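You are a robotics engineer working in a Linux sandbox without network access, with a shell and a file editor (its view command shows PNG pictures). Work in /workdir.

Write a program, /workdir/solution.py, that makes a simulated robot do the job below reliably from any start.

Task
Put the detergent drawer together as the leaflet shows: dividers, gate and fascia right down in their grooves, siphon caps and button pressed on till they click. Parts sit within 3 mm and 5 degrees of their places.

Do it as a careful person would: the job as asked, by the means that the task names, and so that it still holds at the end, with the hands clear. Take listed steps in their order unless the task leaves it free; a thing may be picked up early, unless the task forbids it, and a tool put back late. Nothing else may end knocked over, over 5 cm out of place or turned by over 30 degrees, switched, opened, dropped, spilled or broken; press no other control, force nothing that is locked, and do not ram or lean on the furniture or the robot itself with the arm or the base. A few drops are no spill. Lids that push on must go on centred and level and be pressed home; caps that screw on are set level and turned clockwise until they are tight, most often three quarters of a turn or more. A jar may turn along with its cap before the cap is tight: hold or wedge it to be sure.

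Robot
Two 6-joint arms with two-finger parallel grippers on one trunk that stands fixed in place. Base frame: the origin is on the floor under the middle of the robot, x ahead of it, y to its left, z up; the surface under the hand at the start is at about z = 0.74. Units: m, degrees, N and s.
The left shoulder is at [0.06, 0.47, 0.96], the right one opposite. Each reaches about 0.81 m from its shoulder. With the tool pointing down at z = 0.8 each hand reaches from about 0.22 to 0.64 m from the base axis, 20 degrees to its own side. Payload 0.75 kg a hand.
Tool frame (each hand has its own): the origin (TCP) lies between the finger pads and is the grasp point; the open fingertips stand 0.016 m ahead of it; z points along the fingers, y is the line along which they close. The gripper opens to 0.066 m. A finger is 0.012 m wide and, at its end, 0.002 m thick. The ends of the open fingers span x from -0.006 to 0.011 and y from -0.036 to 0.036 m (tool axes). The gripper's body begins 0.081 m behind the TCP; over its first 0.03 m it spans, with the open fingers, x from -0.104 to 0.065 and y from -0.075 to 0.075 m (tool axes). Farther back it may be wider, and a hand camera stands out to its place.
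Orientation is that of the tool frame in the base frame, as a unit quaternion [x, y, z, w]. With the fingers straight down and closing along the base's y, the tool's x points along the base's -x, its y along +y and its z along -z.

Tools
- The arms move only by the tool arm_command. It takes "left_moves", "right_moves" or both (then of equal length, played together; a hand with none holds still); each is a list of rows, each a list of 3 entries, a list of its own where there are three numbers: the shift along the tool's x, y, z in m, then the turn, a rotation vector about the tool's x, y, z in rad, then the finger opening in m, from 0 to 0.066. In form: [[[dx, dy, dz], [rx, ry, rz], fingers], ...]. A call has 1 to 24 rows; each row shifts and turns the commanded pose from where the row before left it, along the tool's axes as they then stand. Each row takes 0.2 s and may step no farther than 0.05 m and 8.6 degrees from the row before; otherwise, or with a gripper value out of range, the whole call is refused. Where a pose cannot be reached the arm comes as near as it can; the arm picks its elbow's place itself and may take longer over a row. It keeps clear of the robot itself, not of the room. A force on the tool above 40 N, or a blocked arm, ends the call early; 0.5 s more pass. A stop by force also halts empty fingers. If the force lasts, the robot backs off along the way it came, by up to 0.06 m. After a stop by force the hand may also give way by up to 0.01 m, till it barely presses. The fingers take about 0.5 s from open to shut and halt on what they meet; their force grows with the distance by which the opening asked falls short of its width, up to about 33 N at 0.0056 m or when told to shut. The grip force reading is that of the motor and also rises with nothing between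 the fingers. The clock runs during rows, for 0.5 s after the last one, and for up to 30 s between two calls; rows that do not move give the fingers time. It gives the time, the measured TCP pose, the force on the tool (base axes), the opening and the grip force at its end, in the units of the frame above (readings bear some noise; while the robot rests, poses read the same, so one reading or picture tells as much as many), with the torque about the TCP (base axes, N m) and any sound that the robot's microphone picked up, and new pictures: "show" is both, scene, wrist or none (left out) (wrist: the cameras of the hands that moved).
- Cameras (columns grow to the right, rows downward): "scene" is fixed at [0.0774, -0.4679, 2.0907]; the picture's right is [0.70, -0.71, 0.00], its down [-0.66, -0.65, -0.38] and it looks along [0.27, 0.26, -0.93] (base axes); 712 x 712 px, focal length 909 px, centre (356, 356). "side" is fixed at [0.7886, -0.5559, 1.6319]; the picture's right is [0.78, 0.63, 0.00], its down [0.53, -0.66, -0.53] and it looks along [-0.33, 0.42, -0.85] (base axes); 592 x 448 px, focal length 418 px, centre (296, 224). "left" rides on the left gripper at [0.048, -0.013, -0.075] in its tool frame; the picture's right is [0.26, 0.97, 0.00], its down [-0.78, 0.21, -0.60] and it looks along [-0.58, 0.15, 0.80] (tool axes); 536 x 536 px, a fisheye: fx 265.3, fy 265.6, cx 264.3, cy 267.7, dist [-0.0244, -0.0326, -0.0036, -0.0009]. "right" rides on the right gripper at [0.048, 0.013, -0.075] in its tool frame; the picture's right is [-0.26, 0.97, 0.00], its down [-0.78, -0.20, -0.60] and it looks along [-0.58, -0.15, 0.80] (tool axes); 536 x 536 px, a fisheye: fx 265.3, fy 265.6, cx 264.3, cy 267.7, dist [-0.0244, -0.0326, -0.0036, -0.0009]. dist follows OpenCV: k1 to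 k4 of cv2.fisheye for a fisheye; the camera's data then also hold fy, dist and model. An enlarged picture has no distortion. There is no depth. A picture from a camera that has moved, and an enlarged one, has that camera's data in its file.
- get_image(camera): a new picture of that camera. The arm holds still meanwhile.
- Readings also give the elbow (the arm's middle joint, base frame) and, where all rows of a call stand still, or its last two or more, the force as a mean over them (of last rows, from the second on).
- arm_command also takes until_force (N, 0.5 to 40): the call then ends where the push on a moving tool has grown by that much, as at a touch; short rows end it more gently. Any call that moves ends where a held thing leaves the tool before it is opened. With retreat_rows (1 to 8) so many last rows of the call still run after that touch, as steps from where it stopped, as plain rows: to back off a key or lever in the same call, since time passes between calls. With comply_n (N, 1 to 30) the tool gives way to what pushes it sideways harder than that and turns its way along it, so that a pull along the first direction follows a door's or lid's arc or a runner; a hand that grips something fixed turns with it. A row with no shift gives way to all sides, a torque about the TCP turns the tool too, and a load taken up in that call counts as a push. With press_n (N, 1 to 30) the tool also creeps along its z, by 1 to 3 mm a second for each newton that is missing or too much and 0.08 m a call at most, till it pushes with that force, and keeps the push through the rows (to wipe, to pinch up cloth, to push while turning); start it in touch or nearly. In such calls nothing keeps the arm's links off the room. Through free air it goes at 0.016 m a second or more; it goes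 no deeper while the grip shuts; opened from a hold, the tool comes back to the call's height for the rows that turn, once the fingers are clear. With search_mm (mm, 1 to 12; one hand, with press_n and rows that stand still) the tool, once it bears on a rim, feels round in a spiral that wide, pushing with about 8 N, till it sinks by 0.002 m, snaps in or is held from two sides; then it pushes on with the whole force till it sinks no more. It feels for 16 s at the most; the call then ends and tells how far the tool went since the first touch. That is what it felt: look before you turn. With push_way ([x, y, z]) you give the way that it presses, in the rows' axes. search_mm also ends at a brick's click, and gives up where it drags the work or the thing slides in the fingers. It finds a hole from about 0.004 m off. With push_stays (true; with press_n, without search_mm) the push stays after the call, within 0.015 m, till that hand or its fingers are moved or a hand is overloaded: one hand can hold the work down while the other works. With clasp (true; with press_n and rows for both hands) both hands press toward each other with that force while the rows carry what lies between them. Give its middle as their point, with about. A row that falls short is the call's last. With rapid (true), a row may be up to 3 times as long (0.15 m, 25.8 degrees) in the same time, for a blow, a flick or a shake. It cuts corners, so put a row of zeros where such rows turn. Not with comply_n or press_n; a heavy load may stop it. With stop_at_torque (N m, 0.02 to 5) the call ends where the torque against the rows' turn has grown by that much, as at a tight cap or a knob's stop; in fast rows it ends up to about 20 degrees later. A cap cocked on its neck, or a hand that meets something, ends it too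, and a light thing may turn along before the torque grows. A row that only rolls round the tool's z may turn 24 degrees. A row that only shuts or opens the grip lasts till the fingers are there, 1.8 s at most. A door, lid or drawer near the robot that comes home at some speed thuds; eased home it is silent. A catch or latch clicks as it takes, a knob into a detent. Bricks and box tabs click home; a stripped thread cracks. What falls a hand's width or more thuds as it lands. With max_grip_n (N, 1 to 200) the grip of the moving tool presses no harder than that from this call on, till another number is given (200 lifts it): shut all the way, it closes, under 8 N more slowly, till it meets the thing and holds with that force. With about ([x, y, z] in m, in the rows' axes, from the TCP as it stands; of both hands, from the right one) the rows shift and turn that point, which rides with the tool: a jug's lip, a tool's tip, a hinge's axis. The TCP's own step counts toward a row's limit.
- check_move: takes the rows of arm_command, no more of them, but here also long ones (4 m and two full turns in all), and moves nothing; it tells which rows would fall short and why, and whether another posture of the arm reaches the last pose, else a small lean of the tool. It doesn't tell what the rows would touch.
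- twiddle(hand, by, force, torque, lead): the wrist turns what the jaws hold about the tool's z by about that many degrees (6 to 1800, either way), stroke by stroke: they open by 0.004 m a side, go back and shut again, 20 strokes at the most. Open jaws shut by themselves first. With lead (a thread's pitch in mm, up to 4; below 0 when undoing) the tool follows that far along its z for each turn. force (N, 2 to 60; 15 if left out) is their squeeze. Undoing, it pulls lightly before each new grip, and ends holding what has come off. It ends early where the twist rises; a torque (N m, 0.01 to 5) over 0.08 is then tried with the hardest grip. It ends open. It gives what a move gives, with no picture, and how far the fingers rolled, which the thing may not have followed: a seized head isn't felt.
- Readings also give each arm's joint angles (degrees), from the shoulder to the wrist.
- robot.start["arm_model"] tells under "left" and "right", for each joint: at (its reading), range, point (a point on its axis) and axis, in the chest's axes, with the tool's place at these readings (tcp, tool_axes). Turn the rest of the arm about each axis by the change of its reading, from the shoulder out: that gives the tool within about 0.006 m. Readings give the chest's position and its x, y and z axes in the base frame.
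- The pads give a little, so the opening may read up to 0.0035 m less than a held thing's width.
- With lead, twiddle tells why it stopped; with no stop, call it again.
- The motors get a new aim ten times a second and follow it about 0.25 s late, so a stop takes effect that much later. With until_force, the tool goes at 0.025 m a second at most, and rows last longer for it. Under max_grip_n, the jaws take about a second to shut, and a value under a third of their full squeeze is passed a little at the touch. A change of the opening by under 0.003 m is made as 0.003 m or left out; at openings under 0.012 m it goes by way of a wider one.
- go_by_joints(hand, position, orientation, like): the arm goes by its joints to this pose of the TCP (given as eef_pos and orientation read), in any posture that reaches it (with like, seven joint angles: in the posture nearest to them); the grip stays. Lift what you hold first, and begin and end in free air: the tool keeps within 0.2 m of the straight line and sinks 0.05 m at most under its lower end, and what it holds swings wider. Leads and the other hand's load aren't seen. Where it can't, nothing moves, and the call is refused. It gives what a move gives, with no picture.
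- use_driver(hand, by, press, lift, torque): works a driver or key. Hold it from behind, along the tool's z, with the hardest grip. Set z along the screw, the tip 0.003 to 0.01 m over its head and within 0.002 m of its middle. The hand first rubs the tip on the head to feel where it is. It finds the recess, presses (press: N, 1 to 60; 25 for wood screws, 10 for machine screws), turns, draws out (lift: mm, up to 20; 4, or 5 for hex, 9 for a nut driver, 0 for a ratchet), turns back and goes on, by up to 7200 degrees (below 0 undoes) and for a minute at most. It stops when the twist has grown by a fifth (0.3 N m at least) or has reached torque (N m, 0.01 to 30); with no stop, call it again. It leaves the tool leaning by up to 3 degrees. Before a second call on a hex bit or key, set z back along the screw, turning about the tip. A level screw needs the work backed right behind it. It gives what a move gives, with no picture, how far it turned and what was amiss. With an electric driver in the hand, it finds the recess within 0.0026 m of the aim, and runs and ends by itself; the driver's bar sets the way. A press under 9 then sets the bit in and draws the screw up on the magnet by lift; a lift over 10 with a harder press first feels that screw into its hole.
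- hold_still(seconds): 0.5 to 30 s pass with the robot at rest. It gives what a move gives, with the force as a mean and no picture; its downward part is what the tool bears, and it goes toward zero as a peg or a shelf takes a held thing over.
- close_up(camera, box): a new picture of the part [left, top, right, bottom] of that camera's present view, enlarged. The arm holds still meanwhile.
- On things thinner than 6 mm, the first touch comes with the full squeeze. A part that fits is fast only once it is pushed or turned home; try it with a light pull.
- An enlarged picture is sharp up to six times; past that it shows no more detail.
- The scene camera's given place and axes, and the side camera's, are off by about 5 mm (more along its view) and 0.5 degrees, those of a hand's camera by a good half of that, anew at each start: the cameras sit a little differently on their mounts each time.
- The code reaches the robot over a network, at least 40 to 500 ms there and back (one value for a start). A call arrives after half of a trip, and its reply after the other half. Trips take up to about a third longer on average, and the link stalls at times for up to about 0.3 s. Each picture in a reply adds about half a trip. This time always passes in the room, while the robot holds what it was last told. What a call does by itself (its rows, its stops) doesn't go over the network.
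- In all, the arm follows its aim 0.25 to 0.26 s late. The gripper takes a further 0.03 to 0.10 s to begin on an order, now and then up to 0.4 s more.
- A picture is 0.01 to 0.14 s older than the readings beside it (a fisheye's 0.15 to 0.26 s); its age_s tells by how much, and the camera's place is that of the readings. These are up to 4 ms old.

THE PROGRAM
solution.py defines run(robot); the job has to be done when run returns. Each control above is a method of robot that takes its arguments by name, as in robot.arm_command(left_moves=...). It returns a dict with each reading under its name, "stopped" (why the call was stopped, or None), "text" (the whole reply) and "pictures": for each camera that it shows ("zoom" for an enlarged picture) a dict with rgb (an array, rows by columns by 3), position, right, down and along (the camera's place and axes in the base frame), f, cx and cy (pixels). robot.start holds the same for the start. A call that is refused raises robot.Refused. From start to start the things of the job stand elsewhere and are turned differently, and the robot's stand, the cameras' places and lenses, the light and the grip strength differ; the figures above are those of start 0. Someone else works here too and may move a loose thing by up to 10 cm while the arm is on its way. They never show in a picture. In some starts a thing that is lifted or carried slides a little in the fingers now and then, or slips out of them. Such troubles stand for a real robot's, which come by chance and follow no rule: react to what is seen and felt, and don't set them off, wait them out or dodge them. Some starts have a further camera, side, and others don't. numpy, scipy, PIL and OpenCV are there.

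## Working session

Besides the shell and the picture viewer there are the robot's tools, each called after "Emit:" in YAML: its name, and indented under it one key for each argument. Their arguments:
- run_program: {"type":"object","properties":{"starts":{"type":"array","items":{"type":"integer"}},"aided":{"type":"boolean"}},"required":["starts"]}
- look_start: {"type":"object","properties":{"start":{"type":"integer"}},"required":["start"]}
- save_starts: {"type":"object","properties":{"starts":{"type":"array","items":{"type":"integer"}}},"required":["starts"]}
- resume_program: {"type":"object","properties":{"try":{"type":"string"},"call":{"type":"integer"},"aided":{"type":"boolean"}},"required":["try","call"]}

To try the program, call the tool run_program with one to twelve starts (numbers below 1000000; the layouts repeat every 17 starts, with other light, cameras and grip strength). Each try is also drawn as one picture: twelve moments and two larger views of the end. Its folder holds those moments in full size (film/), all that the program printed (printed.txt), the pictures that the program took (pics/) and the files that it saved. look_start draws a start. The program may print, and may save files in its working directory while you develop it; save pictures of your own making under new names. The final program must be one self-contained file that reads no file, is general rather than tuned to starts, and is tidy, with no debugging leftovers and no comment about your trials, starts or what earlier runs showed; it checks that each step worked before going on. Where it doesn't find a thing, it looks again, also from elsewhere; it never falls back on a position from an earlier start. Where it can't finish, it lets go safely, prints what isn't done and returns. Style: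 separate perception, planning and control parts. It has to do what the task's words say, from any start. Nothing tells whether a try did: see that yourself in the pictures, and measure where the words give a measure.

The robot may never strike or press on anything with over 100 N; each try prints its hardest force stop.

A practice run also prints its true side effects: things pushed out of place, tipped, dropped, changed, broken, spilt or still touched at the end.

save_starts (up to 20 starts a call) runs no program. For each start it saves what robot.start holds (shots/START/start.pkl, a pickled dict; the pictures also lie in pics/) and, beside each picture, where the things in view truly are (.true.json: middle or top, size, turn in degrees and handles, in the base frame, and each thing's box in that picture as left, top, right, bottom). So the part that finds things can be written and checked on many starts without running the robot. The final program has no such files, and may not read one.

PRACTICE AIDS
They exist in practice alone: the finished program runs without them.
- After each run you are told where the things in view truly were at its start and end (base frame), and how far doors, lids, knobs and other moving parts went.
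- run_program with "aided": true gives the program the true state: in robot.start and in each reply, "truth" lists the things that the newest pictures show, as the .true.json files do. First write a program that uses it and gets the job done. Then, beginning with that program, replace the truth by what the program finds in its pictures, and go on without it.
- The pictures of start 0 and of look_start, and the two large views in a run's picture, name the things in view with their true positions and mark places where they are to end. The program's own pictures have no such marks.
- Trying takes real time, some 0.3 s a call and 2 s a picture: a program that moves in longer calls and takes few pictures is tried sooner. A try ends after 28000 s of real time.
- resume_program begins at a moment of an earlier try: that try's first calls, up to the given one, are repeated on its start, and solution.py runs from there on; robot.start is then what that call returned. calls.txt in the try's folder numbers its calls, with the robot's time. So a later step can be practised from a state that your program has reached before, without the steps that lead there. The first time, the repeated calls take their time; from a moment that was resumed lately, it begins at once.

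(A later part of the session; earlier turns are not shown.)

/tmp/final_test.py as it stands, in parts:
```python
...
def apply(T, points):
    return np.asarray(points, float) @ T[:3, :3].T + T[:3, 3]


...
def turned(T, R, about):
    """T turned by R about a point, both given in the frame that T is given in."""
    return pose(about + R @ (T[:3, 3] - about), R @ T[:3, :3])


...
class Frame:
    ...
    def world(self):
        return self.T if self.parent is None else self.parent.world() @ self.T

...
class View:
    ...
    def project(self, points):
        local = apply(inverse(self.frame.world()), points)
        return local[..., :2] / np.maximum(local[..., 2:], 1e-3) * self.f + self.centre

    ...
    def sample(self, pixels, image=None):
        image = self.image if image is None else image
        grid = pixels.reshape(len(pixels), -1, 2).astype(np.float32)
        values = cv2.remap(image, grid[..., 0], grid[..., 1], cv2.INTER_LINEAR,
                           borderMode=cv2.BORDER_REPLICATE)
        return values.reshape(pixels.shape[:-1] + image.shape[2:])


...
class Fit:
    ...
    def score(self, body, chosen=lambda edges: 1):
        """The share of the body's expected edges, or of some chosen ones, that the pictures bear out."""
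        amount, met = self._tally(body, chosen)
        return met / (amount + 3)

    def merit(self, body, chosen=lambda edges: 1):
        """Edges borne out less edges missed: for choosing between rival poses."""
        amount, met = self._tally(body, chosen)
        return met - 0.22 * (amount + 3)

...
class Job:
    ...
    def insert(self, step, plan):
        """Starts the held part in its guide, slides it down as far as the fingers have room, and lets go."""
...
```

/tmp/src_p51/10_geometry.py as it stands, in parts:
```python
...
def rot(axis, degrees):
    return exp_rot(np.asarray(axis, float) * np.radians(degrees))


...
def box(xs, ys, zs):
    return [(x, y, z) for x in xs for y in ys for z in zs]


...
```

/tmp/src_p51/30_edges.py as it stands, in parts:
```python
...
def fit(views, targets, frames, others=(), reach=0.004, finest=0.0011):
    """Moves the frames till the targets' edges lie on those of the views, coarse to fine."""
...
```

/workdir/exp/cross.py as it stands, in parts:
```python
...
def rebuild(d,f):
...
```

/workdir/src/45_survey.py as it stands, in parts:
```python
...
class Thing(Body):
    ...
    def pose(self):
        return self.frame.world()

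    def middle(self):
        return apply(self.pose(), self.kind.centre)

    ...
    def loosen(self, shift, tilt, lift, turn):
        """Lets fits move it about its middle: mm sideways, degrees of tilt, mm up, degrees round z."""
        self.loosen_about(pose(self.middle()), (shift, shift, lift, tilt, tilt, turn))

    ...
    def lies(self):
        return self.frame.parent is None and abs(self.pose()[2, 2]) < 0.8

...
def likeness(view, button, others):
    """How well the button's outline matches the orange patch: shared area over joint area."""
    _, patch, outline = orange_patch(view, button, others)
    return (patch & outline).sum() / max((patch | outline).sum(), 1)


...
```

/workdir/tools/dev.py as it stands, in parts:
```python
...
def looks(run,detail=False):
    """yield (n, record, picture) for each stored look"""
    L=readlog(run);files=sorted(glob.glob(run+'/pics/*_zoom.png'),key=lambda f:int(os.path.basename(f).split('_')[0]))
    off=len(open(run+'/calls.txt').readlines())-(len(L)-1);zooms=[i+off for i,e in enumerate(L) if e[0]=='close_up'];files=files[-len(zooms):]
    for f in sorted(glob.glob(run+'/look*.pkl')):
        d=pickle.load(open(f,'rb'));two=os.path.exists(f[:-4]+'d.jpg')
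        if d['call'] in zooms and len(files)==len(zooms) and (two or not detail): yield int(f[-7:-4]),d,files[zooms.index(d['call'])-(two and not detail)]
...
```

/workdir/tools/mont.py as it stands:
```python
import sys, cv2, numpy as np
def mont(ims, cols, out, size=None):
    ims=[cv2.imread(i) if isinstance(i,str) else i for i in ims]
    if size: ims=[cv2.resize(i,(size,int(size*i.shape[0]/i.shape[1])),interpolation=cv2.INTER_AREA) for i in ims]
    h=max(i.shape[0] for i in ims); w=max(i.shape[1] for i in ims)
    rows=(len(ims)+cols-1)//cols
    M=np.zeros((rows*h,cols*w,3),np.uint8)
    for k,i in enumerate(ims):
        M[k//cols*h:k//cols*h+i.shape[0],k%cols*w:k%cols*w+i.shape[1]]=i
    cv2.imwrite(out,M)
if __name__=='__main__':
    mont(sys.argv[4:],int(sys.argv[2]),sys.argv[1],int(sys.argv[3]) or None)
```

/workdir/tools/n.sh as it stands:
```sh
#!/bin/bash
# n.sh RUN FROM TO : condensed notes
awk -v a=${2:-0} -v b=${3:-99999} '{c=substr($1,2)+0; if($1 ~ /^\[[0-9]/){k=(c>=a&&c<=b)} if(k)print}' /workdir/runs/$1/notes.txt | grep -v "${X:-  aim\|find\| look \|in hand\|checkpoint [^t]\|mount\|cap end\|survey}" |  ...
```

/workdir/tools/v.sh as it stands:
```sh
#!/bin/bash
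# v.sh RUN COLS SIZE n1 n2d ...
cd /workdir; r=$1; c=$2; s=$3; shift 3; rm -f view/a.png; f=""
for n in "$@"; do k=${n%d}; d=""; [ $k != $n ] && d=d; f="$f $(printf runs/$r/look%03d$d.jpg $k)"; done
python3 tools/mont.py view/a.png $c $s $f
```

```bash
cd /workdir; X="find [^b]\|mount\|survey\|  aim\|cap end\|faces\|checkpoint [^t]\|hangs\|in hand\| rel " W=150 tools/n.sh 065_start183 345 630
```

```text
[346 686s] look 92 [ 0.13 0.84 0.44 0.74 -0.13 0.18] sipho:0.45 cover:0.43
[348 688s] look 93 [-0.38 0.01 -0.36 0.07 -0.1 -0.05] sipho:0.39 cover:0.46
[350 691s] gripped [ 0.63 -0.52 -0.06] 0.004
[356 697s] look 94 [ 0.15 -1.58 -0.54 -0.47 0.03 -0.12] drawe:0.80 sipho:0.25 cover:0.27
[358 703s] look 95 [-0.94 0.41 1.03 0.11 0.04 -0.05] drawe:0.47 divid:0.09 cover:0.69 gate:0.41 long :0.28
[358 703s] try 1 [60. 0. 0.] False
[360 707s] look 96 [-0.43 0.43 0.11 -0.17 -0. 0.05] drawe:0.46 divid:0.07 cover:0.66 gate:0.41 long :0.26
[362 711s] STOPPED right stopped in row 7 (right hand): the held thing left the tool; the commanded pose is now the measured one [0.4 1.4 2.8] []
[362 711s] TROUBLE the right arm was stopped: stopped in row 7 (right hand): the held thing left the tool; the commanded pose is now the measured one
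[362 711s] checkpoint trouble
[377 728s] strays cover [22.65 19.96 19. 17.93 17.25 16.77 16.38 16.13 15.89 15.64]
[377 728s] own 0.0 0.05
[377 728s] find button 0.54 [ 0.36 -0.46 0.75] [-1. 0.06 0.06]
[380 751s] look 97 [ 0.52 0.1 1.25 0.19 -0.15 -0.02] drawe:0.70 gate:0.52 long :0.11 sipho:0.78 cover:0.78
[380 751s] off seat cover 0.78 [ 0.27 -0.18 0.37] 0.838
[383 756s] look 98 [ 0.19 0.03 0.16 0.15 0.17 -0.18] drawe:0.62 gate:0.50 long :0.07 sipho:0.77 cover:0.79
[383 756s] off seat cover 0.79 [ 0.23 -0.08 -0.02] 0.571
[385 759s] look 99 [-0.21 0.4 -0.39 -0.07 -0.04 -0.14] drawe:0.70 gate:0.48 long :0.11 sipho:0.80 cover:0.77
[388 767s] pressed 6 0.0 [ 0.99 1.39 -4.76] [0.49 1.03 7.97] proud 0.6
[392 771s] look 100 [ 0.05 0.01 0.3 0.03 -0.03 0.03] drawe:0.61 gate:0.50 long :0.06 sipho:0.73 cover:0.78
[392 771s] off seat cover 0.78 [ 0.06 -0.07 0.01] 0.695
[392 771s] next button None -inf best -inf
[396 788s] look 101 [ 0.15 -0.2 -2.16 0.08 -0. -0.07] drawe:0.37 sipho:0.39 butto:0.61
[397 788s] look 102 [ 0.61 -0.32 -0.71 -0.5 -0.04 0.03] sipho:0.52 butto:0.63
[397 788s] take button right -1.08 lean 7.0 [-11.04 0. 24.28] 0.022 0.013
[402 803s] look 103 [-1.13 0.48 -0.59 1.04 1.11 0.42] sipho:0.58 butto:0.61
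[404 807s] look 104 [ 0.02 -0.16 -0.44 0.35 0.33 0.07] sipho:0.67 butto:0.63
[409 817s] gripped [-0.58 -1.49 0.77] 0.020
[412 819s] look 105 [ 0.09 0.49 -1.82 0.32 0.07 0.2 ] sipho:0.40 butto:0.58
[412 819s] set down at [ 0.44 -0.26 0.76] [-1. 0. 0.]
[415 823s] look 106 [-0.26 -0.67 0.53 -0.54 -0.41 -0.07] sipho:0.35 butto:0.48
[421 832s] look 107 [ 0.02 -0.34 0.19 -0.12 -0.16 0.05] sipho:0.42 butto:0.28
[421 832s] next button -3.4 -2.7 best -2.6
[425 848s] look 108 [ 0.21 0.29 -0.29 -0.11 -0.09 0.03] drawe:0.47 sipho:0.49 butto:0.34 cover:0.53
[426 848s] look 109 [-0.03 -0.29 0.08 0.02 0.03 0.02] sipho:0.45 butto:0.41
[426 848s] take button right -3.54 lean 30.0 [-8.56 0. 28.17] 0.022 0.013
[429 856s] look 110 [ 0.22 0.52 0.19 -0.02 0.21 -0.28] sipho:0.37 butto:0.63
[429 856s] lies otherwise
[430 861s] next button -2.8 -2.8 best -2.7
[434 873s] look 111 [ 1.1 0.03 -0.19 -0.02 -0.11 0.05] drawe:0.39 sipho:0.33 butto:0.06 cover:0.76
[435 873s] look 112 [-0.19 0.32 0.61 -0. -0.09 -0.12] sipho:0.19 butto:0.30
[435 873s] take button right -3.57 lean 30.0 [-8.56 0. 28.17] 0.022 0.013
[440 890s] look 113 [ 0.81 0.17 0.33 -0.21 0.03 -0.17] sipho:0.48 butto:0.62
[440 890s] lies otherwise
[441 895s] next button -2.8 -2.8 best -2.7
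[445 907s] look 114 [ 0.84 -0.55 0.17 -0.1 -0.3 0.13] drawe:0.59 sipho:0.33 butto:0.07
[446 907s] look 115 [-0.17 0.27 0.33 -0.02 -0.01 -0.1 ] sipho:0.18 butto:0.29
[446 907s] take button right -3.53 lean 30.0 [-8.56 0. 28.17] 0.022 0.013
[451 924s] look 116 [ 0.74 0.11 0.2 -0.16 0.02 -0.14] sipho:0.44 butto:0.64
[451 924s] lies otherwise
[452 929s] next button -2.7 -2.7 best -2.7
[456 942s] look 117 [ 0.19 -0.17 -0.3 0.01 -0.06 0.19] drawe:0.43 sipho:0.39 butto:0.12 cover:0.79
[457 942s] look 118 [-0.19 0.23 -0.06 -0.04 -0.01 -0.1 ] sipho:0.24 butto:0.34
[457 942s] take button right -3.35 lean 29.0 [-8.56 0. 28.17] 0.022 0.013
[462 959s] look 119 [ 0.06 0.01 0.32 -0.33 -0.29 -0.13] sipho:0.55 butto:0.62
[462 959s] lies otherwise
[463 964s] next button -2.8 -2.8 best -2.7
[467 976s] look 120 [ 0.58 -0.38 -0.32 -0.01 -0.14 0.15] drawe:0.43 sipho:0.39 butto:0.13 cover:0.80
[468 976s] look 121 [-0.15 0.38 -0.07 -0.07 -0.03 -0.04] sipho:0.14 butto:0.22
[468 976s] take button right -3.33 lean 27.0 [-8.56 0. 28.17] 0.022 0.013
[473 993s] look 122 [ 0.29 0.48 -0.29 -0.43 -0.49 -0.02] sipho:0.56 butto:0.61
[473 993s] lies otherwise
[474 998s] next button -2.8 -2.8 best -2.7
[478 1010s] look 123 [ 0.62 -1. 0.22 0.04 -0.34 0.15] drawe:0.60 sipho:0.32 butto:0.06
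[479 1010s] look 124 [-0.56 0.79 0.42 -0.07 -0.14 -0.15] sipho:0.14 butto:0.24
[479 1010s] take button right -3.42 lean 30.0 [-8.56 0. 28.17] 0.022 0.013
[484 1027s] look 125 [ 0.17 0.82 -0.04 -0.31 -0.26 -0.1 ] sipho:0.53 butto:0.56
[484 1027s] lies otherwise
[485 1032s] next button -2.8 -2.8 best -2.7
[489 1044s] look 126 [ 0.83 -1.01 -0.22 0.05 -0.02 0.22] drawe:0.46 sipho:0.32 butto:0.05 cover:0.79
[490 1044s] look 127 [-0.34 0.16 0.66 0.04 -0.11 -0.08] sipho:0.16 butto:0.24
[490 1044s] take button right -3.16 lean 33.0 [-7.42 0. 29.22] 0.022 0.013
[495 1060s] look 128 [-0.07 0.88 0.25 0.16 0.07 0.14] sipho:0.33 butto:0.58
[495 1060s] lies otherwise
[496 1065s] next button -2.8 -2.8 best -2.7
[500 1077s] look 129 [ 0.68 -1.08 -0.33 0.09 -0.15 0.26] drawe:0.46 sipho:0.32 butto:0.06 cover:0.79
[501 1077s] look 130 [-0.15 0.32 0.75 0.03 -0.12 -0.1 ] sipho:0.16 butto:0.20
[501 1077s] take button right -3.56 lean 27.0 [-8.56 0. 28.17] 0.022 0.013
[506 1093s] look 131 [ 0.49 0.59 -0.26 -0.54 -0.5 0.06] sipho:0.59 butto:0.63
[506 1093s] lies otherwise
[507 1098s] next button -2.8 -2.8 best -2.7
[511 1110s] look 132 [ 0.65 -0.99 -0.07 0.04 -0.15 0.29] drawe:0.49 sipho:0.36 butto:0.07 cover:0.79
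[512 1110s] look 133 [-0.25 0.24 0.45 -0.01 -0.04 -0.09] sipho:0.20 butto:0.31
[512 1110s] take button right -3.68 lean 30.0 [-8.56 0. 28.17] 0.022 0.013
[517 1126s] look 134 [ 0.42 0.9 -0.09 -0.16 0.06 0.03] sipho:0.43 butto:0.60
[517 1126s] lies otherwise
[518 1131s] TROUBLE the button does not get to its place
[518 1131s] checkpoint trouble
[529 1138s] find button 0.5 [ 0.45 -0.28 0.76] [-0.99 -0.02 0.11]
[529 1138s] next button -2.6 -2.6 best -2.6
[533 1159s] look 135 [ 0.15 -0.35 -0.28 0.01 -0.24 -0.02] drawe:0.63 sipho:0.30 butto:0.05
[534 1159s] look 136 [ 0.14 0.39 0.43 -0.03 -0.06 -0.23] sipho:0.48 butto:0.37
[534 1159s] take button right -2.93 lean 37.0 [-7.42 0. 29.22] 0.022 0.013
[538 1168s] look 137 [-1.28 -0.11 -0.6 0.04 0.65 0.07] sipho:0.17 butto:0.00
[538 1168s] TROUBLE the button is not where it was
[538 1168s] checkpoint trouble
[554 1182s] find button 0.53 [ 0.49 -0.24 0.76] [-1. -0.02 0. ]
[554 1182s] next button -6.3 -6.3 best -6.3
[558 1204s] look 138 [ 0.05 -0.39 -1.34 -0.09 0.03 -0.06] drawe:0.62 cover:0.79 sipho:0.38 butto:0.05
[559 1204s] look 139 [ 0.41 -0.63 -0.67 -0.25 -0.04 -0.13] sipho:0.26 butto:0.20
[559 1204s] next button None -inf best -inf
[563 1222s] look 140 [ 0.02 -0.68 -0.55 0.05 0.06 -0.2 ] sipho:0.33 butto:0.07
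[564 1222s] look 141 [-0.72 0.26 0.24 -0.12 -0.15 0.2 ] sipho:0.43 butto:0.10
[564 1222s] TROUBLE the button is not where it was
[564 1222s] checkpoint trouble
[580 1235s] find button 0.51 [ 0.49 -0.24 0.76] [-1. -0.02 0. ]
[580 1235s] next button -6.3 -6.3 best -6.3
[584 1258s] look 142 [-0.16 -0.14 -1.33 -0.16 -0.02 -0.07] drawe:0.62 cover:0.80 sipho:0.38 butto:0.09
[585 1258s] look 143 [ 0.08 -0.06 -0.17 -0.03 0.02 -0.01] sipho:0.28 butto:0.22
[585 1258s] take button right -6.36 lean 38.0 [-16.03 0. 26.99] 0.022 0.008
[588 1265s] look 144 [-0.29 0.22 -0.29 0.09 0.27 0.07] sipho:0.11 butto:0.28
[590 1269s] lengthwise drawer [-2.49 0.05] [-7. -6. -5. -3. 17. 16. -5. -6. -7. -8. -8.]
[590 1269s] look 145 [-0.27 0.15 -0.27 -0.03 0.27 -0.1 ] drawe:0.73 sipho:0.11 butto:0.26
[592 1273s] gripped [-0.12 -0.85 0.45] 0.021
[598 1278s] look 146 [ 0.15 0.04 -0.86 -0.13 -0.04 0.1 ] drawe:0.63 cover:0.83 sipho:0.24 butto:0.23
[602 1288s] look 147 [ 2.49 -0.13 0.06 -0.11 -0.29 0.09] drawe:0.37 gate:0.74 long :0.28 cover:0.66 divid:0.21 butto:0.63
[602 1288s] try 1 [0. 0. 0.] False
[605 1292s] look 148 [ 1.01 0.18 0.2 -0.06 -0.11 -0.07] drawe:0.55 gate:0.75 long :0.35 cover:0.79 divid:0.44 butto:0.46 fasci:0.48
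[610 1299s] look 149 [ 0.34 -0.18 -0.32 -0.06 0.03 0.1 ] drawe:0.51 gate:0.72 long :0.33 cover:0.81 divid:0.45 butto:0.34 fasci:0.47
[613 1302s] look 150 [-0.03 0.16 0.11 0.14 -0.07 -0.09] drawe:0.49 gate:0.73 long :0.35 cover:0.78 divid:0.47 butto:0.30 fasci:0.47
[616 1305s] look 151 [ 0.25 -0.07 0.02 0.06 -0.07 -0.03] drawe:0.43 gate:0.02 long :0.31 cover:0.84 divid:0.48 butto:0.45 fasci:0.61
[616 1305s] down 0.002
[620 1311s] look 152 [ 0.08 0. -0.04 0.01 -0.03 0.13] drawe:0.53 gate:0.51 long :0.21 cover:0.82 divid:0.36 butto:0.54 fasci:0.41
[620 1311s] off seat button 0.54 [-0.06 0.01 1.57] 1.592
[623 1319s] look 153 [-0.21 0.19 1.66 -0.06 0.17 0.15] drawe:0.48 gate:0.45 long :0.25 cover:0.55 sipho:0.46 butto:0.56
[623 1319s] off seat button 0.56 [-0.18 -0.06 1.89] 1.932
[625 1323s] look 154 [ 0.07 0.24 -0.78 0.06 0.01 0.11] drawe:0.60 gate:0.48 long :0.31 cover:0.54 sipho:0.52 butto:0.55
[628 1331s] SOUND ['heard: snap']
[628 1331s] pressed 9 0.0 [ 0.77 0.93 -5.2 ] [-0.85 -0.91 10.18] proud 0.7
```

```bash
cd /workdir; tools/v.sh 065_start183 4 400 107 109 110 111 112 113 136 137 138 141 143 144
```

```text
(no output)
```

View /workdir/view/a.png

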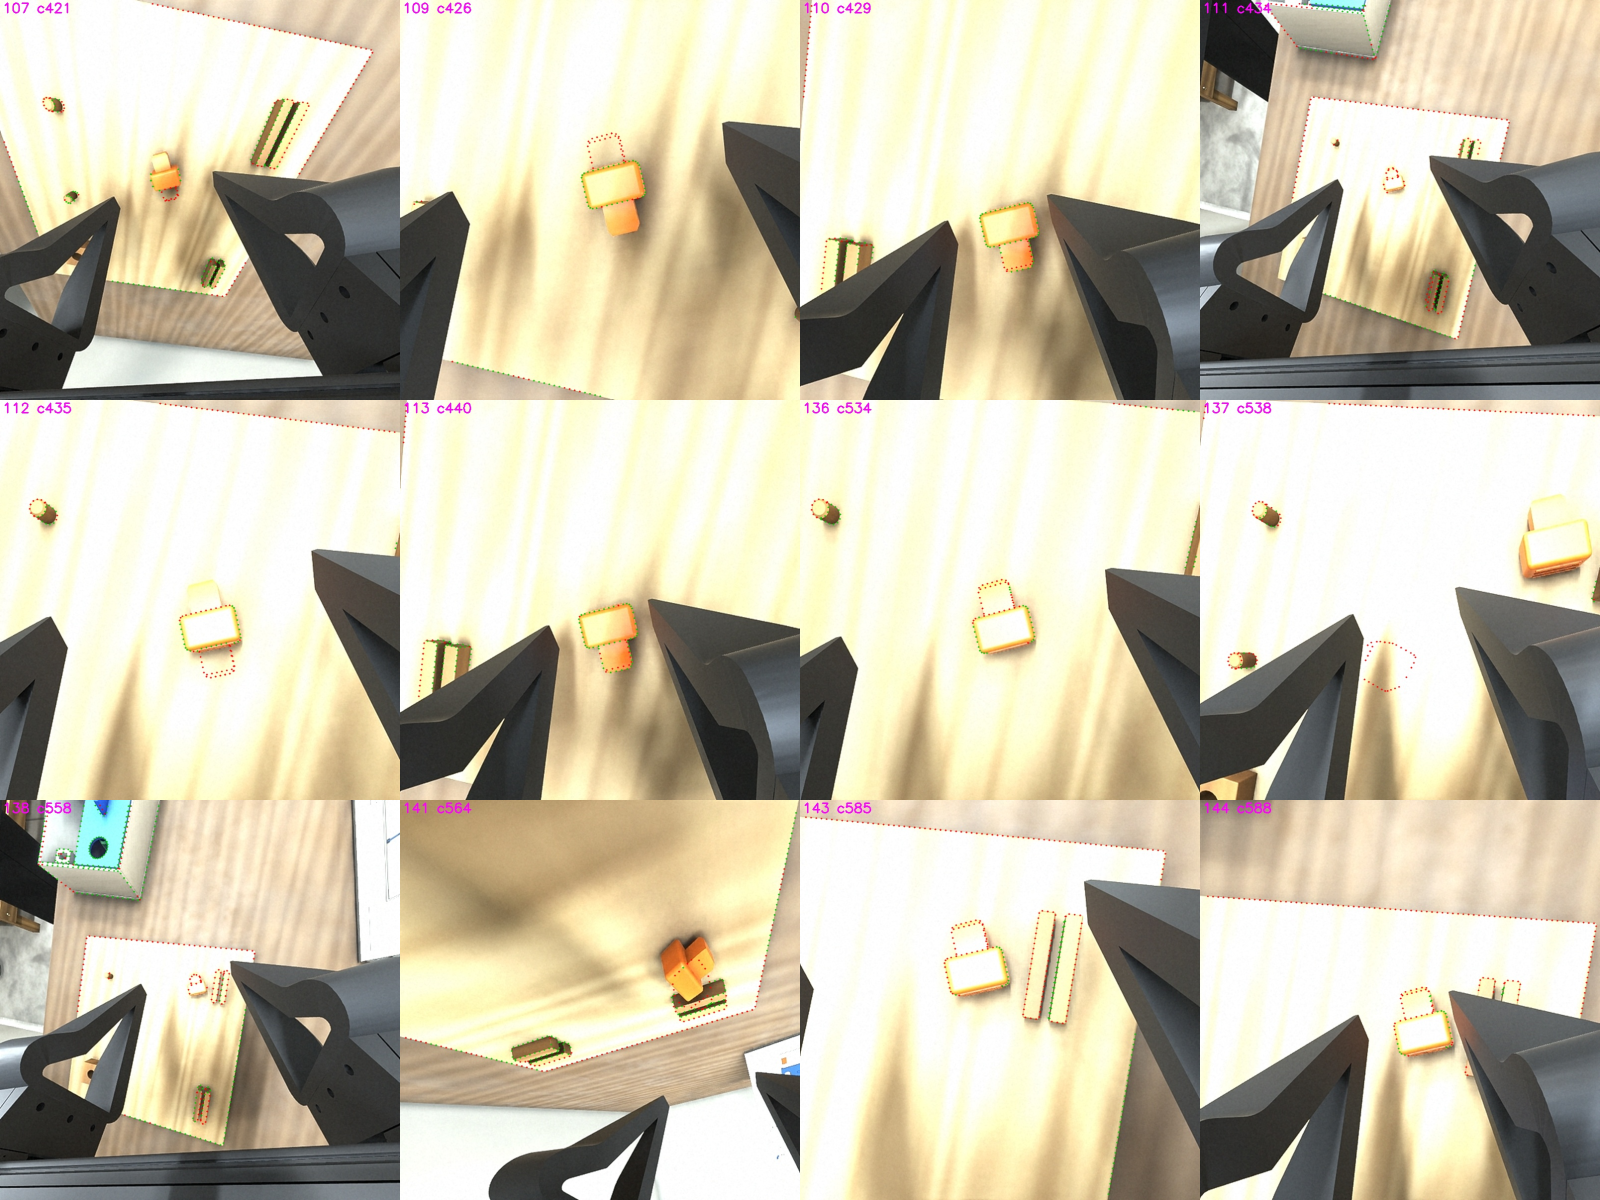

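```bash
cd /workdir; sed -n 1,215p src/30_edges.py; ls exp | tr '\n' ' '
```

```text
# ======================================================================================
# Perception: fitting shapes to the edges in pictures
# ======================================================================================

TONES = ("other", "white", "blue", "green", "orange", "grey", "wood", "peg", "hole", "robot", "finger")
TONE = {name: i for i, name in enumerate(TONES)}
LIGHTNESS = np.array([0.33, 0.95, 0.45, 0.40, 0.50, np.nan, 0.62, 0.33, np.nan, np.nan, 0.05])


class Frame:
    """A pose relative to a parent frame (or the room), with how well it is known."""

    def __init__(self, T, parent=None, spread=None):
        self.T, self.parent = T.copy(), parent
        self.expected, self.information = None, None
        if spread is not None:
            self.expect(spread)

    def expect(self, spread, T=None):
        """Lets fits move the frame; spread is in mm and degrees along its own axes."""
        if T is not None:
            self.T = T.copy()
        sigma = np.asarray(spread, float) * MM_DEG
        self.expected, self.information = self.T.copy(), np.diag(sigma ** -2.0)

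    def world(self):
        return self.T if self.parent is None else self.parent.world() @ self.T

    def chain(self):
        return [self] + (self.parent.chain() if self.parent else [])


class Body:
    """Solids that ride on a frame."""

    def __init__(self, solids, frame):
        self.solids, self.frame = solids, frame

    def middle(self):
        return apply(self.frame.world(), self.solids[0].centre)


class View:
    """One undistorted picture, and the frame of the camera that took it."""

    def __init__(self, picture, frame):
        self.frame, self.f = frame, picture["f"]
        self.centre = np.array([picture["cx"], picture["cy"]]) - 0.5
        self.rgb = picture["rgb"]
        self.image = np.asarray(self.rgb, np.float32)
        cv2.GaussianBlur(self.image, (0, 0), 0.7, dst=self.image)
        self.size = np.array(self.rgb.shape[1::-1])
        self.blockers = []

    def project(self, points):
        local = apply(inverse(self.frame.world()), points)
        return local[..., :2] / np.maximum(local[..., 2:], 1e-3) * self.f + self.centre

    def rays(self, pixels):
        plane = (np.asarray(pixels, float) - self.centre) / self.f
        local = np.concatenate([plane, np.ones(plane.shape[:-1] + (1,))], -1)
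        return unit(local) @ self.frame.world()[:3, :3].T

    def contains(self, pixels, margin=2):
        return ((pixels >= margin) & (pixels <= self.size - 1 - margin)).all(-1)

    def clip(self, ends, T):
        """Which straight lines, given by their ends in the frame T, cross the picture, and their parts that do."""
        x, y, z = np.moveaxis(apply(inverse(self.frame.world()) @ T, ends), -1, 0)
        low, high = (4 - self.centre) / self.f, (self.size - 5 - self.centre) / self.f
        a, b = np.stack([z - 0.02, x - low[0] * z, high[0] * z - x, y - low[1] * z, high[1] * z - y]).transpose(2, 0, 1)
        crossing = a / np.where(a == b, 1, a - b)
        shares = np.c_[np.where(a < 0, crossing, 0).max(0), np.where(b < 0, crossing, 1).min(0)]
        inside = (shares[:, 0] < shares[:, 1]) & ((a >= 0) | (b >= 0)).all(0)
        return inside, (ends[:, :1] + shares[..., None] * (ends[:, 1:] - ends[:, :1]))[inside]

    def sample(self, pixels, image=None):
        image = self.image if image is None else image
        grid = pixels.reshape(len(pixels), -1, 2).astype(np.float32)
        values = cv2.remap(image, grid[..., 0], grid[..., 1], cv2.INTER_LINEAR,
                           borderMode=cv2.BORDER_REPLICATE)
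        return values.reshape(pixels.shape[:-1] + image.shape[2:])


def cast(bodies, origin, rays):
    """What each ray meets first: distance, tone, surface normal, the body's index and that of its solid."""
    depth = np.full(len(rays), np.inf)
    tone, (owner, piece) = np.zeros(len(rays), int), np.full((2, len(rays)), -1)
    normal = np.tile(Z, (len(rays), 1))
    for index, body in enumerate(bodies):
        T = body.frame.world()
        local_origin, local_rays = apply(inverse(T), origin), rays @ T[:3, :3]
        for number, solid in enumerate(body.solids):
            towards = solid.centre - local_origin
            slack = towards @ towards - solid.radius ** 2
            close = np.flatnonzero(local_rays @ towards >= np.sqrt(slack) if slack > 0
                                   else np.ones(len(rays), bool))
            if not len(close):
                continue
            t, face = solid.cast(local_origin, local_rays[close])
            nearer = t < depth[close]
            hit = close[nearer]
            depth[hit], tone[hit], owner[hit], piece[hit] = t[nearer], TONE[solid.tone], index, number
            normal[hit] = solid.normals[face[nearer]] @ T[:3, :3].T
    return depth, tone, normal, owner, piece


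def tone_match(tone, colours, lenient=True):
    """How well colours (..., 3) suit the tones of their rows, from 0 to 1; glare washes them out."""
    r, g, b = np.moveaxis(colours + 6.0, -1, 0)
    blue = ramp(b / r, 1.05, 1.4)
    green = ramp(g / np.maximum(r, b), 1.08, 1.3)
    orange = ramp(r / g, 1.5, 1.8) * ramp(r / b, 2.4, 3.2)
    plain = 1 - np.maximum(np.maximum(blue, green), orange)
    pale = ramp(b / r, 0.55, 0.75)
    glare = lenient * ramp(colours.max(-1), 205, 230)
    by_tone = {"blue": np.maximum(blue, glare * ramp(b / r, 0.98, 1.08)),
               "green": np.maximum(green, glare * ramp(g / np.maximum(r, b), 1.0, 1.1)),
               "orange": np.maximum(orange, glare * ramp(r / b, 1.05, 1.3)),
               "grey": plain * pale,
               "white": plain * (0.3 + 0.7 * pale) * ramp(g, 35, 70),
               "wood": plain * (1 - ramp(b / r, 0.72, 0.9))}
    match = np.ones(r.shape)
    for name, value in by_tone.items():
        rows = tone == TONE[name]
        match[rows] = value[rows]
    return match


class Edges:
    """Points on the edges of a body that a view should show, and what the view has there."""

    def __init__(self, view, body, bodies, spacing, reach):
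        self.view, self.body = view, body
        self._choose_points(spacing)
        if len(self.points):
            self._keep_visible([b for b in bodies if b is not body] + view.blockers, reach)
        if len(self.points):
            self._share_weight(spacing)
            self._read_profiles(reach)

    def _choose_points(self, spacing):
        view, T = self.view, self.body.frame.world()
        eye = apply(inverse(T), view.frame.world()[:3, 3])
        ends = []
        for solid in self.body.solids:
            plain = solid.tone == "hole" or np.ptp(solid.corners, axis=0).min() > min(4 * norm(eye) / view.f, MM)
            facing = (solid.normals @ eye > solid.offsets)[solid.edge_faces] & plain
            pair = solid.normals[solid.edge_faces]
            sharp = (pair[:, 0] * pair[:, 1]).sum(1) < 0.85
            ends.append(solid.corners[solid.edges[(facing[:, 0] != facing[:, 1]) | (facing.all(1) & sharp)]])
        piece = np.repeat(np.arange(len(ends)), [len(lines) for lines in ends])
        inside, ends = view.clip(np.concatenate(ends), T)
        pixels = view.project(apply(T, ends))
        length = norm(pixels[:, 1] - pixels[:, 0], axis=1)
        counts = np.round(np.where(length > 2.5, np.maximum(length / spacing, 1), 0)).astype(int)
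        edge = np.repeat(np.arange(len(ends)), counts)
        share = (np.arange(len(edge)) - np.repeat(np.cumsum(counts) - counts, counts) + 0.5) / counts[edge]
        near, far = apply(inverse(view.frame.world()) @ T, ends[edge])[..., 2].T
        along = ends[edge, 1] - ends[edge, 0]
        self.points = ends[edge, 0] + along * (share * near / (share * near + (1 - share) * far))[:, None]
        self.along, self.piece = unit(along), piece[inside][edge]
        self.weight = np.minimum(length[edge] / counts[edge] / spacing, 1.0)
        self.pixels = view.project(apply(T, self.points))
        tangent = unit(pixels[edge, 1] - pixels[edge, 0])
        self.normal = np.c_[-tangent[:, 1], tangent[:, 0]]

    def _keep(self, rows):
        for name in ("points", "along", "pixels", "normal", "weight"):
            setattr(self, name, getattr(self, name)[rows])

    def _keep_visible(self, others, reach):
        view, count = self.view, len(self.points)
        eye = view.frame.world()[:3, 3]
        distance = norm(apply(self.body.frame.world(), self.points) - eye, axis=1)
        rays = view.rays(np.concatenate([self.pixels - 0.25 * self.normal, self.pixels + 0.25 * self.normal]))
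        rays, depth, tone, normal, owner, piece = (a.reshape((2, count) + a.shape[1:]) for a in
                                                   (rays, *cast([self.body] + others, eye, rays)))
        slack = np.maximum(0.4 * MM, 3 * distance / view.f)
        grazed = (distance - np.minimum(depth, distance)) * np.abs((normal * rays).sum(-1)) < 0.3 * distance / view.f
        clear = (depth > distance - slack) | (owner == 0) & (grazed | (piece == self.piece))
        seen = clear.all(0) & (owner == 0).any(0)
        step = (depth.max(0) > distance + 3 * slack)
        crease = (normal[0] * normal[1]).sum(1) < 0.85
        keep = seen & (step | crease | (tone[0] != tone[1])) & (tone != TONE["robot"]).all(0)
        shade = LIGHTNESS[tone] * (0.6 + 0.4 * np.clip(normal[..., 2], 0, 1))
        contrast = np.nan_to_num(np.log(shade[1] / shade[0]))
        self._keep(keep)
        self.tones = tone[:, keep]
        self.polarity = np.where(np.abs(contrast) > 0.4, np.sign(contrast), 0)[keep]
        self.outline = self.tones[0] != self.tones[1]

    def _share_weight(self, spacing):
        """Edges that fall together in the picture count as one, and inner ones as half an outline."""
        a, b = cKDTree(self.pixels).query_pairs(spacing, output_type="ndarray").T
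        apart = self.pixels[a] - self.pixels[b]
        across = np.abs((apart * self.normal[a]).sum(1))
        along = np.sqrt(np.maximum((apart ** 2).sum(1) - across ** 2, 0))
        parallel = np.abs((self.normal[a] * self.normal[b]).sum(1)) > 0.9
        overlap = parallel * ramp(across, 2.5, 1) * np.maximum(1 - along / (0.8 * spacing), 0)
        crowd = self.weight + sum(np.bincount(i, overlap * self.weight[j], len(self.weight))
                                  for i, j in ((a, b), (b, a)))
        self.weight = self.weight / np.maximum(crowd, 1) * np.where(self.outline, 1.0, 0.5)

    def _read_profiles(self, reach):
        view = self.view
        self.pitch = max(1.0, reach / 16)
        image = view.image if self.pitch < 1.5 else cv2.GaussianBlur(view.image, (0, 0), 0.5 * self.pitch)
        count = int(np.ceil(reach / self.pitch)) + 2
        offsets = np.arange(-count, count + 1) * self.pitch
        line = self.pixels[:, None] + offsets[:, None] * self.normal[:, None]
        tangent = np.c_[self.normal[:, 1], -self.normal[:, 0]][:, None] * 1.5 * self.pitch
        back, middle, ahead = (view.sample(line + k * tangent, image) for k in (-1, 0, 1))
        colours = (back + middle + ahead) / 3
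        level = colours.mean(2)
armerr.py base.py bd.py bd2.py bias.py blk.py bloom.py body.pkl body.py body2.py bt.py btn.py btn2.py capend.py cast.py charts.py charts2.py chk.py chk2.py cmd0.py cmd1.py cmd2.py cmd3.py cmpfit.py col.py colb.py cross.py dbg.py dbg1.py dbg2.py drawer.pkl drawer2.pkl drop1.py drop2.py drop3.py dry.py dry2.py dry_a.txt dry_b.txt e1.py e10.py e11.py e12.py e13.py e14.py e15.py e16.py e17.py e18.py e19.py e2.py e20.py e21.py e3.py e30.py e31.py e4.py e40.py e41.py e5.py e6.py e7.py e8.py e9.py edge1.py edge2.py edge3.py edge4.py elev1.py ends.py entries.py f158.py face1.py face2.py face3.py flip.py fric.py glare.py grip.py hang1.py hang2.py hang3.py hang4.py hc.py ih2.py inhand.py kp.py kp2.py ld1.py ld2.py leaf.py lp.py m_cover.py m_drawer.py m_drawer2.py m_drawer3.py m_finger.py m_parts.py m_parts2.py mc.py mem.py o1.txt o2.txt p1.py p10.py p11.py p14.py p2.py p20.py p21.py p22.py p23.py p24.py p3.py p4.py p46.py p47.py p48.py p49.py p5.py p50.py p51.py p6.py p7.py p8.py p9.py pl1.py plan0.py plan1.py plan2.py q1.py q2.py q3.py q4.py q5.py r.py rect.py rev.py rev2.py same.py setd1.py short.py side.py side2.py slide1.py slide2.py slides.py st1.py stair.py stair2.py stair3.py stair4.py stair5.py stray.py surv.py sv.py sv2.py sw.py sweep.py sweep2.py t1.py t2.py t3.py touch.py touch1.py tr.py wall.py x1.py x2.py zl.py zoom.py 
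```

```bash
cd /workdir; cat exp/btn2.py; grep -n "class Fit" -A45 src/30_edges.py
```

```text
import sys;sys.path.insert(0,'exp')
from cross import *
def overlap(view, thing, others):
    eye, spots = view.frame.world()[:3, 3], np.linspace(-1.7, 1.7, 45) * thing.kind.radius
    pixels = view.project(thing.middle()) + np.array(box(spots, spots, (0,)))[:, :2] * view.f / norm(thing.middle() - eye)
    pixels = pixels[view.contains(pixels)]
    if not len(pixels): return 0
    inside = cast([thing, *others, *view.blockers], eye, view.rays(pixels))[3] == 0
    tone, colours = np.full(len(pixels), TONE[thing.kind.tone]), view.sample(pixels)
    return (tone_match(tone, colours)[inside] > 0.3).sum() / (inside | (tone_match(tone, colours, False) > 0.6)).sum().clip(1)
for run in sys.argv[1:]:
    for n,d,f in looks(run):
        B=[t for t in d['things'] if t[0]=='button' and not t[2] and not t[3]]
        if not B or norm(B[0][1][:3,3]-d['tool'][:3,3])>0.11: continue
        tool,v,th,D=rebuild(d,f);b=[t for t in th if t.name=='button'][0];boards=[t for t in th if t.kind.tone=='wood']
        T,m=b.pose(),b.middle();t0=time.time();out={}
        def tryat(P):
            b.frame.T=P;b.loosen(8,3,1,8);o=fit([v],[b],[b.frame],th,0.003);return round(overlap(v,b,[t for t in th if t is not b]),2),round(o.merit(b),1),
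        here=tryat(T)
        if here[0]==0: continue
        for k,rest in enumerate(b.kind.rests+[rot(X,180)]):
            res=[]
            for yaw in range(0,360 if k in(1,2) else 180,30):
                P=pose(rotation=rot(Z,yaw)@rest);P=come_to_rest(b.kind,shifted(P,m-apply(P,b.kind.centre)),boards)
                res.append(tryat(P))
            out[k]=max(res)
        print(run[-7:],n,'up' if T[2,2]>.8 else 'lyY' if abs(T[2,0])>.7 else 'lyX',*['%.2f/%.0f'%x for x in [here]+list(out.values())],round(time.time()-t0,1))
384:class Fit:
385-    """The outcome of a fit."""
386-
387-    def __init__(self, groups, frames, information):
388-        self.groups, self.frames = groups, frames
389-        self.covariance = np.linalg.inv(information)
390-
391-    def _tally(self, body, chosen):
392-        rows = [(g.weight * chosen(g), g.support(1.2 * g.pitch)) for g in self.groups if g.body is body]
393-        return sum(weight.sum() for weight, _ in rows), sum(weight @ support for weight, support in rows)
394-
395-    def amount(self, body):
396-        return self._tally(body, lambda edges: 1)[0]
397-
398-    def score(self, body, chosen=lambda edges: 1):
399-        """The share of the body's expected edges, or of some chosen ones, that the pictures bear out."""
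400-        amount, met = self._tally(body, chosen)
401-        return met / (amount + 3)
402-
403-    def merit(self, body, chosen=lambda edges: 1):
404-        """Edges borne out less edges missed: for choosing between rival poses."""
405-        amount, met = self._tally(body, chosen)
406-        return met - 0.22 * (amount + 3)
407-
408-    def spread(self, frame):
409-        k = 6 * self.frames.index(frame)
410-        return np.sqrt(np.diag(self.covariance)[k:k + 6]) / MM_DEG
```

```bash
cd /workdir; cat exp/cross.py | head -40; cat > exp/btn3.py <<'E'
import sys;sys.path.insert(0,'exp')
from cross import *
for run in sys.argv[1:]:
    for n,d,f in looks(run):
        B=[t for t in d['things'] if t[0]=='button' and not t[2] and not t[3]]
        if not B or d['tool'] is None or norm(B[0][1][:3,3]-d['tool'][:3,3])>0.11: continue
        tool,v,th,D=rebuild(d,f);b=[t for t in th if t.name=='button'][0]
        if not b.lies(): continue
        T=b.pose();oth=[t for t in th if t is not b]
        def tryat(P):
            b.frame.T=P;b.loosen(8,3,1,8);o=fit([v],[b],[b.frame],th,0.003);return o.score(b),o.merit(b),likeness(v,b,th)
        here=tryat(T)
        if here[0]==0: continue
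        rev=tryat(turned(T,rot(Z,180),apply(T,(0,0,0.019))))
        b.frame.T=T;px=v.project(b.middle())
        clip=(v.sample(px+np.array(box(np.linspace(-1,1,9),np.linspace(-1,1,9),(0,)))[:,:2]*0.02*v.f/norm(b.middle()-v.frame.world()[:3,3])).min(-1)>235).mean()
        print(run[-7:],n,'here %.2f %.1f %.2f'%here,' rev %.2f %.1f %.2f'%rev,' white %.2f'%clip,'<<<' if rev[1]+40*rev[2]>here[1]+40*here[2] else '')
E
export OMP_NUM_THREADS=1 OPENBLAS_NUM_THREADS=1; python3 exp/btn3.py runs/065_start183
```

```text
import sys,time;sys.path.insert(0,'tools')
from dev import *
globals().update(load_src('47'))
def rebuild(d,f):
    tool=Frame(d['tool']);cam=Frame(inverse(d['tool'])@d['camera'],tool)
    v=View(pic(f),cam);v.blockers=[Body(finger_shapes(d['width']),tool)]
    th=[]
    for name,T,h,s in d['things']:
        t=Thing(name,T);t.grip,t.seated=(inverse(T)@d["tool"] if h else None),s;th.append(t)
    D=[t for t in th if t.name=='drawer']
    for t in th:
        if t.held: t.attach(tool,inverse(tool.T)@t.pose())
        elif t.seated and D: t.attach(D[0].frame,inverse(D[0].pose())@t.pose())
    return tool,v,th,D and D[0]
if __name__=='__main__':
  for run in sys.argv[1:]:
    for n,d,f in looks(run):
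        if n%3: continue
        tool,v,th,D=rebuild(d,f)
        if not D or D.held: continue
        T=D.frame.T;out=[];t0=time.time()
        for dx in (0,-3,3,-6,6,-9,9,-12,12):
            D.frame.T=T@pose((dx*MM,0,0));D.loosen(2,.05,.1,.5)
            o=fit([v],[t for t in th if D.frame in t.frame.chain()],[D.frame],th,0.002,0.002)
            out.append((o.merit(D),difference(T,D.frame.T)[0]/MM,o.score(D),o.score(D,lambda e:np.abs(e.along[:,0])<.5),o._tally(D,lambda e:np.abs(e.along[:,0])<.5)[0]))
        out=np.array(out);b=out[:,0].argmax();riv=out[np.abs(out[:,1]-out[b,1])>1.5]
        if out[0,4]>10: print(run[-7:],n,'here',out[0].round(2),'best',out[b].round(2) if abs(out[b,1]-out[0,1])>1 else '', 'rival',riv[riv[:,0].argmax()][[0,1,3]].round(2) if len(riv) else '',round(time.time()-t0,1))
tart183 101 here 0.62 7.3 0.84  rev 0.27 1.3 0.31  white 0.01 
tart183 102 here 0.64 15.1 0.89  rev 0.34 5.2 0.31  white 0.00 
tart183 103 here 0.63 15.3 0.96  rev 0.41 6.0 0.56  white 0.00 
tart183 104 here 0.66 15.7 0.89  rev 0.39 4.7 0.57  white 0.00 
tart183 107 here 0.28 1.0 0.63  rev 0.51 7.3 0.39  white 0.00 
tart183 108 here 0.34 1.8 0.29  rev 0.13 -1.4 0.29  white 0.05 
tart183 109 here 0.41 9.6 0.20  rev 0.65 21.6 0.51  white 0.16 <<<
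tart183 110 here 0.63 19.0 0.56  rev 0.41 8.8 0.23  white 0.00 
tart183 111 here 0.06 -2.2 0.17  rev 0.05 -2.5 0.23  white 0.59 <<<
tart183 112 here 0.30 4.0 0.19  rev 0.30 3.7 0.14  white 0.51 
tart183 113 here 0.61 18.1 0.59  rev 0.39 8.1 0.23  white 0.00 
tart183 114 here 0.07 -2.1 0.16  rev 0.09 -2.0 0.20  white 0.58 <<<
tart183 115 here 0.29 3.6 0.19  rev 0.28 2.8 0.14  white 0.53 
tart183 116 here 0.64 19.4 0.63  rev 0.41 8.9 0.28  white 0.00 
tart183 117 here 0.12 -1.4 0.16  rev 0.07 -2.2 0.19  white 0.33 <<<
tart183 118 here 0.34 5.8 0.20  rev 0.36 6.2 0.15  white 0.33 
tart183 119 here 0.62 19.2 0.61  rev 0.40 8.6 0.26  white 0.00 
tart183 120 here 0.12 -1.3 0.15  rev 0.07 -2.3 0.19  white 0.33 <<<
tart183 121 here 0.23 0.6 0.18  rev 0.23 0.4 0.13  white 0.68 
tart183 122 here 0.61 18.0 0.63  rev 0.39 8.0 0.24  white 0.00 
tart183 123 here 0.06 -2.3 0.18  rev 0.08 -2.1 0.22  white 0.63 <<<
tart183 124 here 0.25 1.5 0.16  rev 0.21 -0.4 0.12  white 0.73 
tart183 125 here 0.55 14.6 0.47  rev 0.36 6.2 0.20  white 0.02 
tart183 126 here 0.06 -2.2 0.17  rev 0.03 -2.9 0.24  white 0.60 <<<
tart183 127 here 0.28 2.7 0.18  rev 0.22 -0.0 0.13  white 0.68 
tart183 128 here 0.60 17.6 0.39  rev 0.39 7.6 0.20  white 0.00 
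tart183 129 here 0.06 -2.2 0.18  rev 0.05 -2.6 0.26  white 0.60 <<<
tart183 130 here 0.24 1.0 0.15  rev 0.19 -1.4 0.12  white 0.77 
tart183 131 here 0.63 19.3 0.65  rev 0.38 7.7 0.31  white 0.00 
tart183 132 here 0.07 -2.0 0.17  rev 0.05 -2.5 0.22  white 0.53 <<<
tart183 133 here 0.31 4.3 0.20  rev 0.32 4.4 0.15  white 0.47 
tart183 134 here 0.60 16.4 0.48  rev 0.39 7.4 0.21  white 0.01 
tart183 135 here 0.06 -2.4 0.19  rev 0.06 -2.3 0.18  white 0.69 
tart183 136 here 0.37 6.8 0.13  rev 0.32 4.4 0.17  white 0.27 
tart183 137 here 0.00 -5.6 0.18  rev 0.00 -9.4 0.15  white 0.52 
tart183 138 here 0.05 -2.1 0.15  rev 0.05 -2.2 0.16  white 0.49 <<<
tart183 139 here 0.19 -1.4 0.26  rev 0.15 -3.2 0.15  white 0.17 
tart183 140 here 0.07 -7.1 0.59  rev 0.09 -6.4 0.38  white 0.00 
tart183 141 here 0.12 -2.6 0.49  rev 0.16 -2.5 0.48  white 0.01 
tart183 142 here 0.12 -1.6 0.10  rev 0.01 -2.8 0.04  white 0.41 
tart183 143 here 0.22 0.2 0.10  rev 0.23 0.4 0.12  white 0.54 <<<
tart183 144 here 0.28 2.6 0.11  rev 0.22 0.1 0.13  white 0.44 
tart183 145 here 0.26 1.3 0.12  rev 0.18 -1.9 0.17  white 0.41 
```

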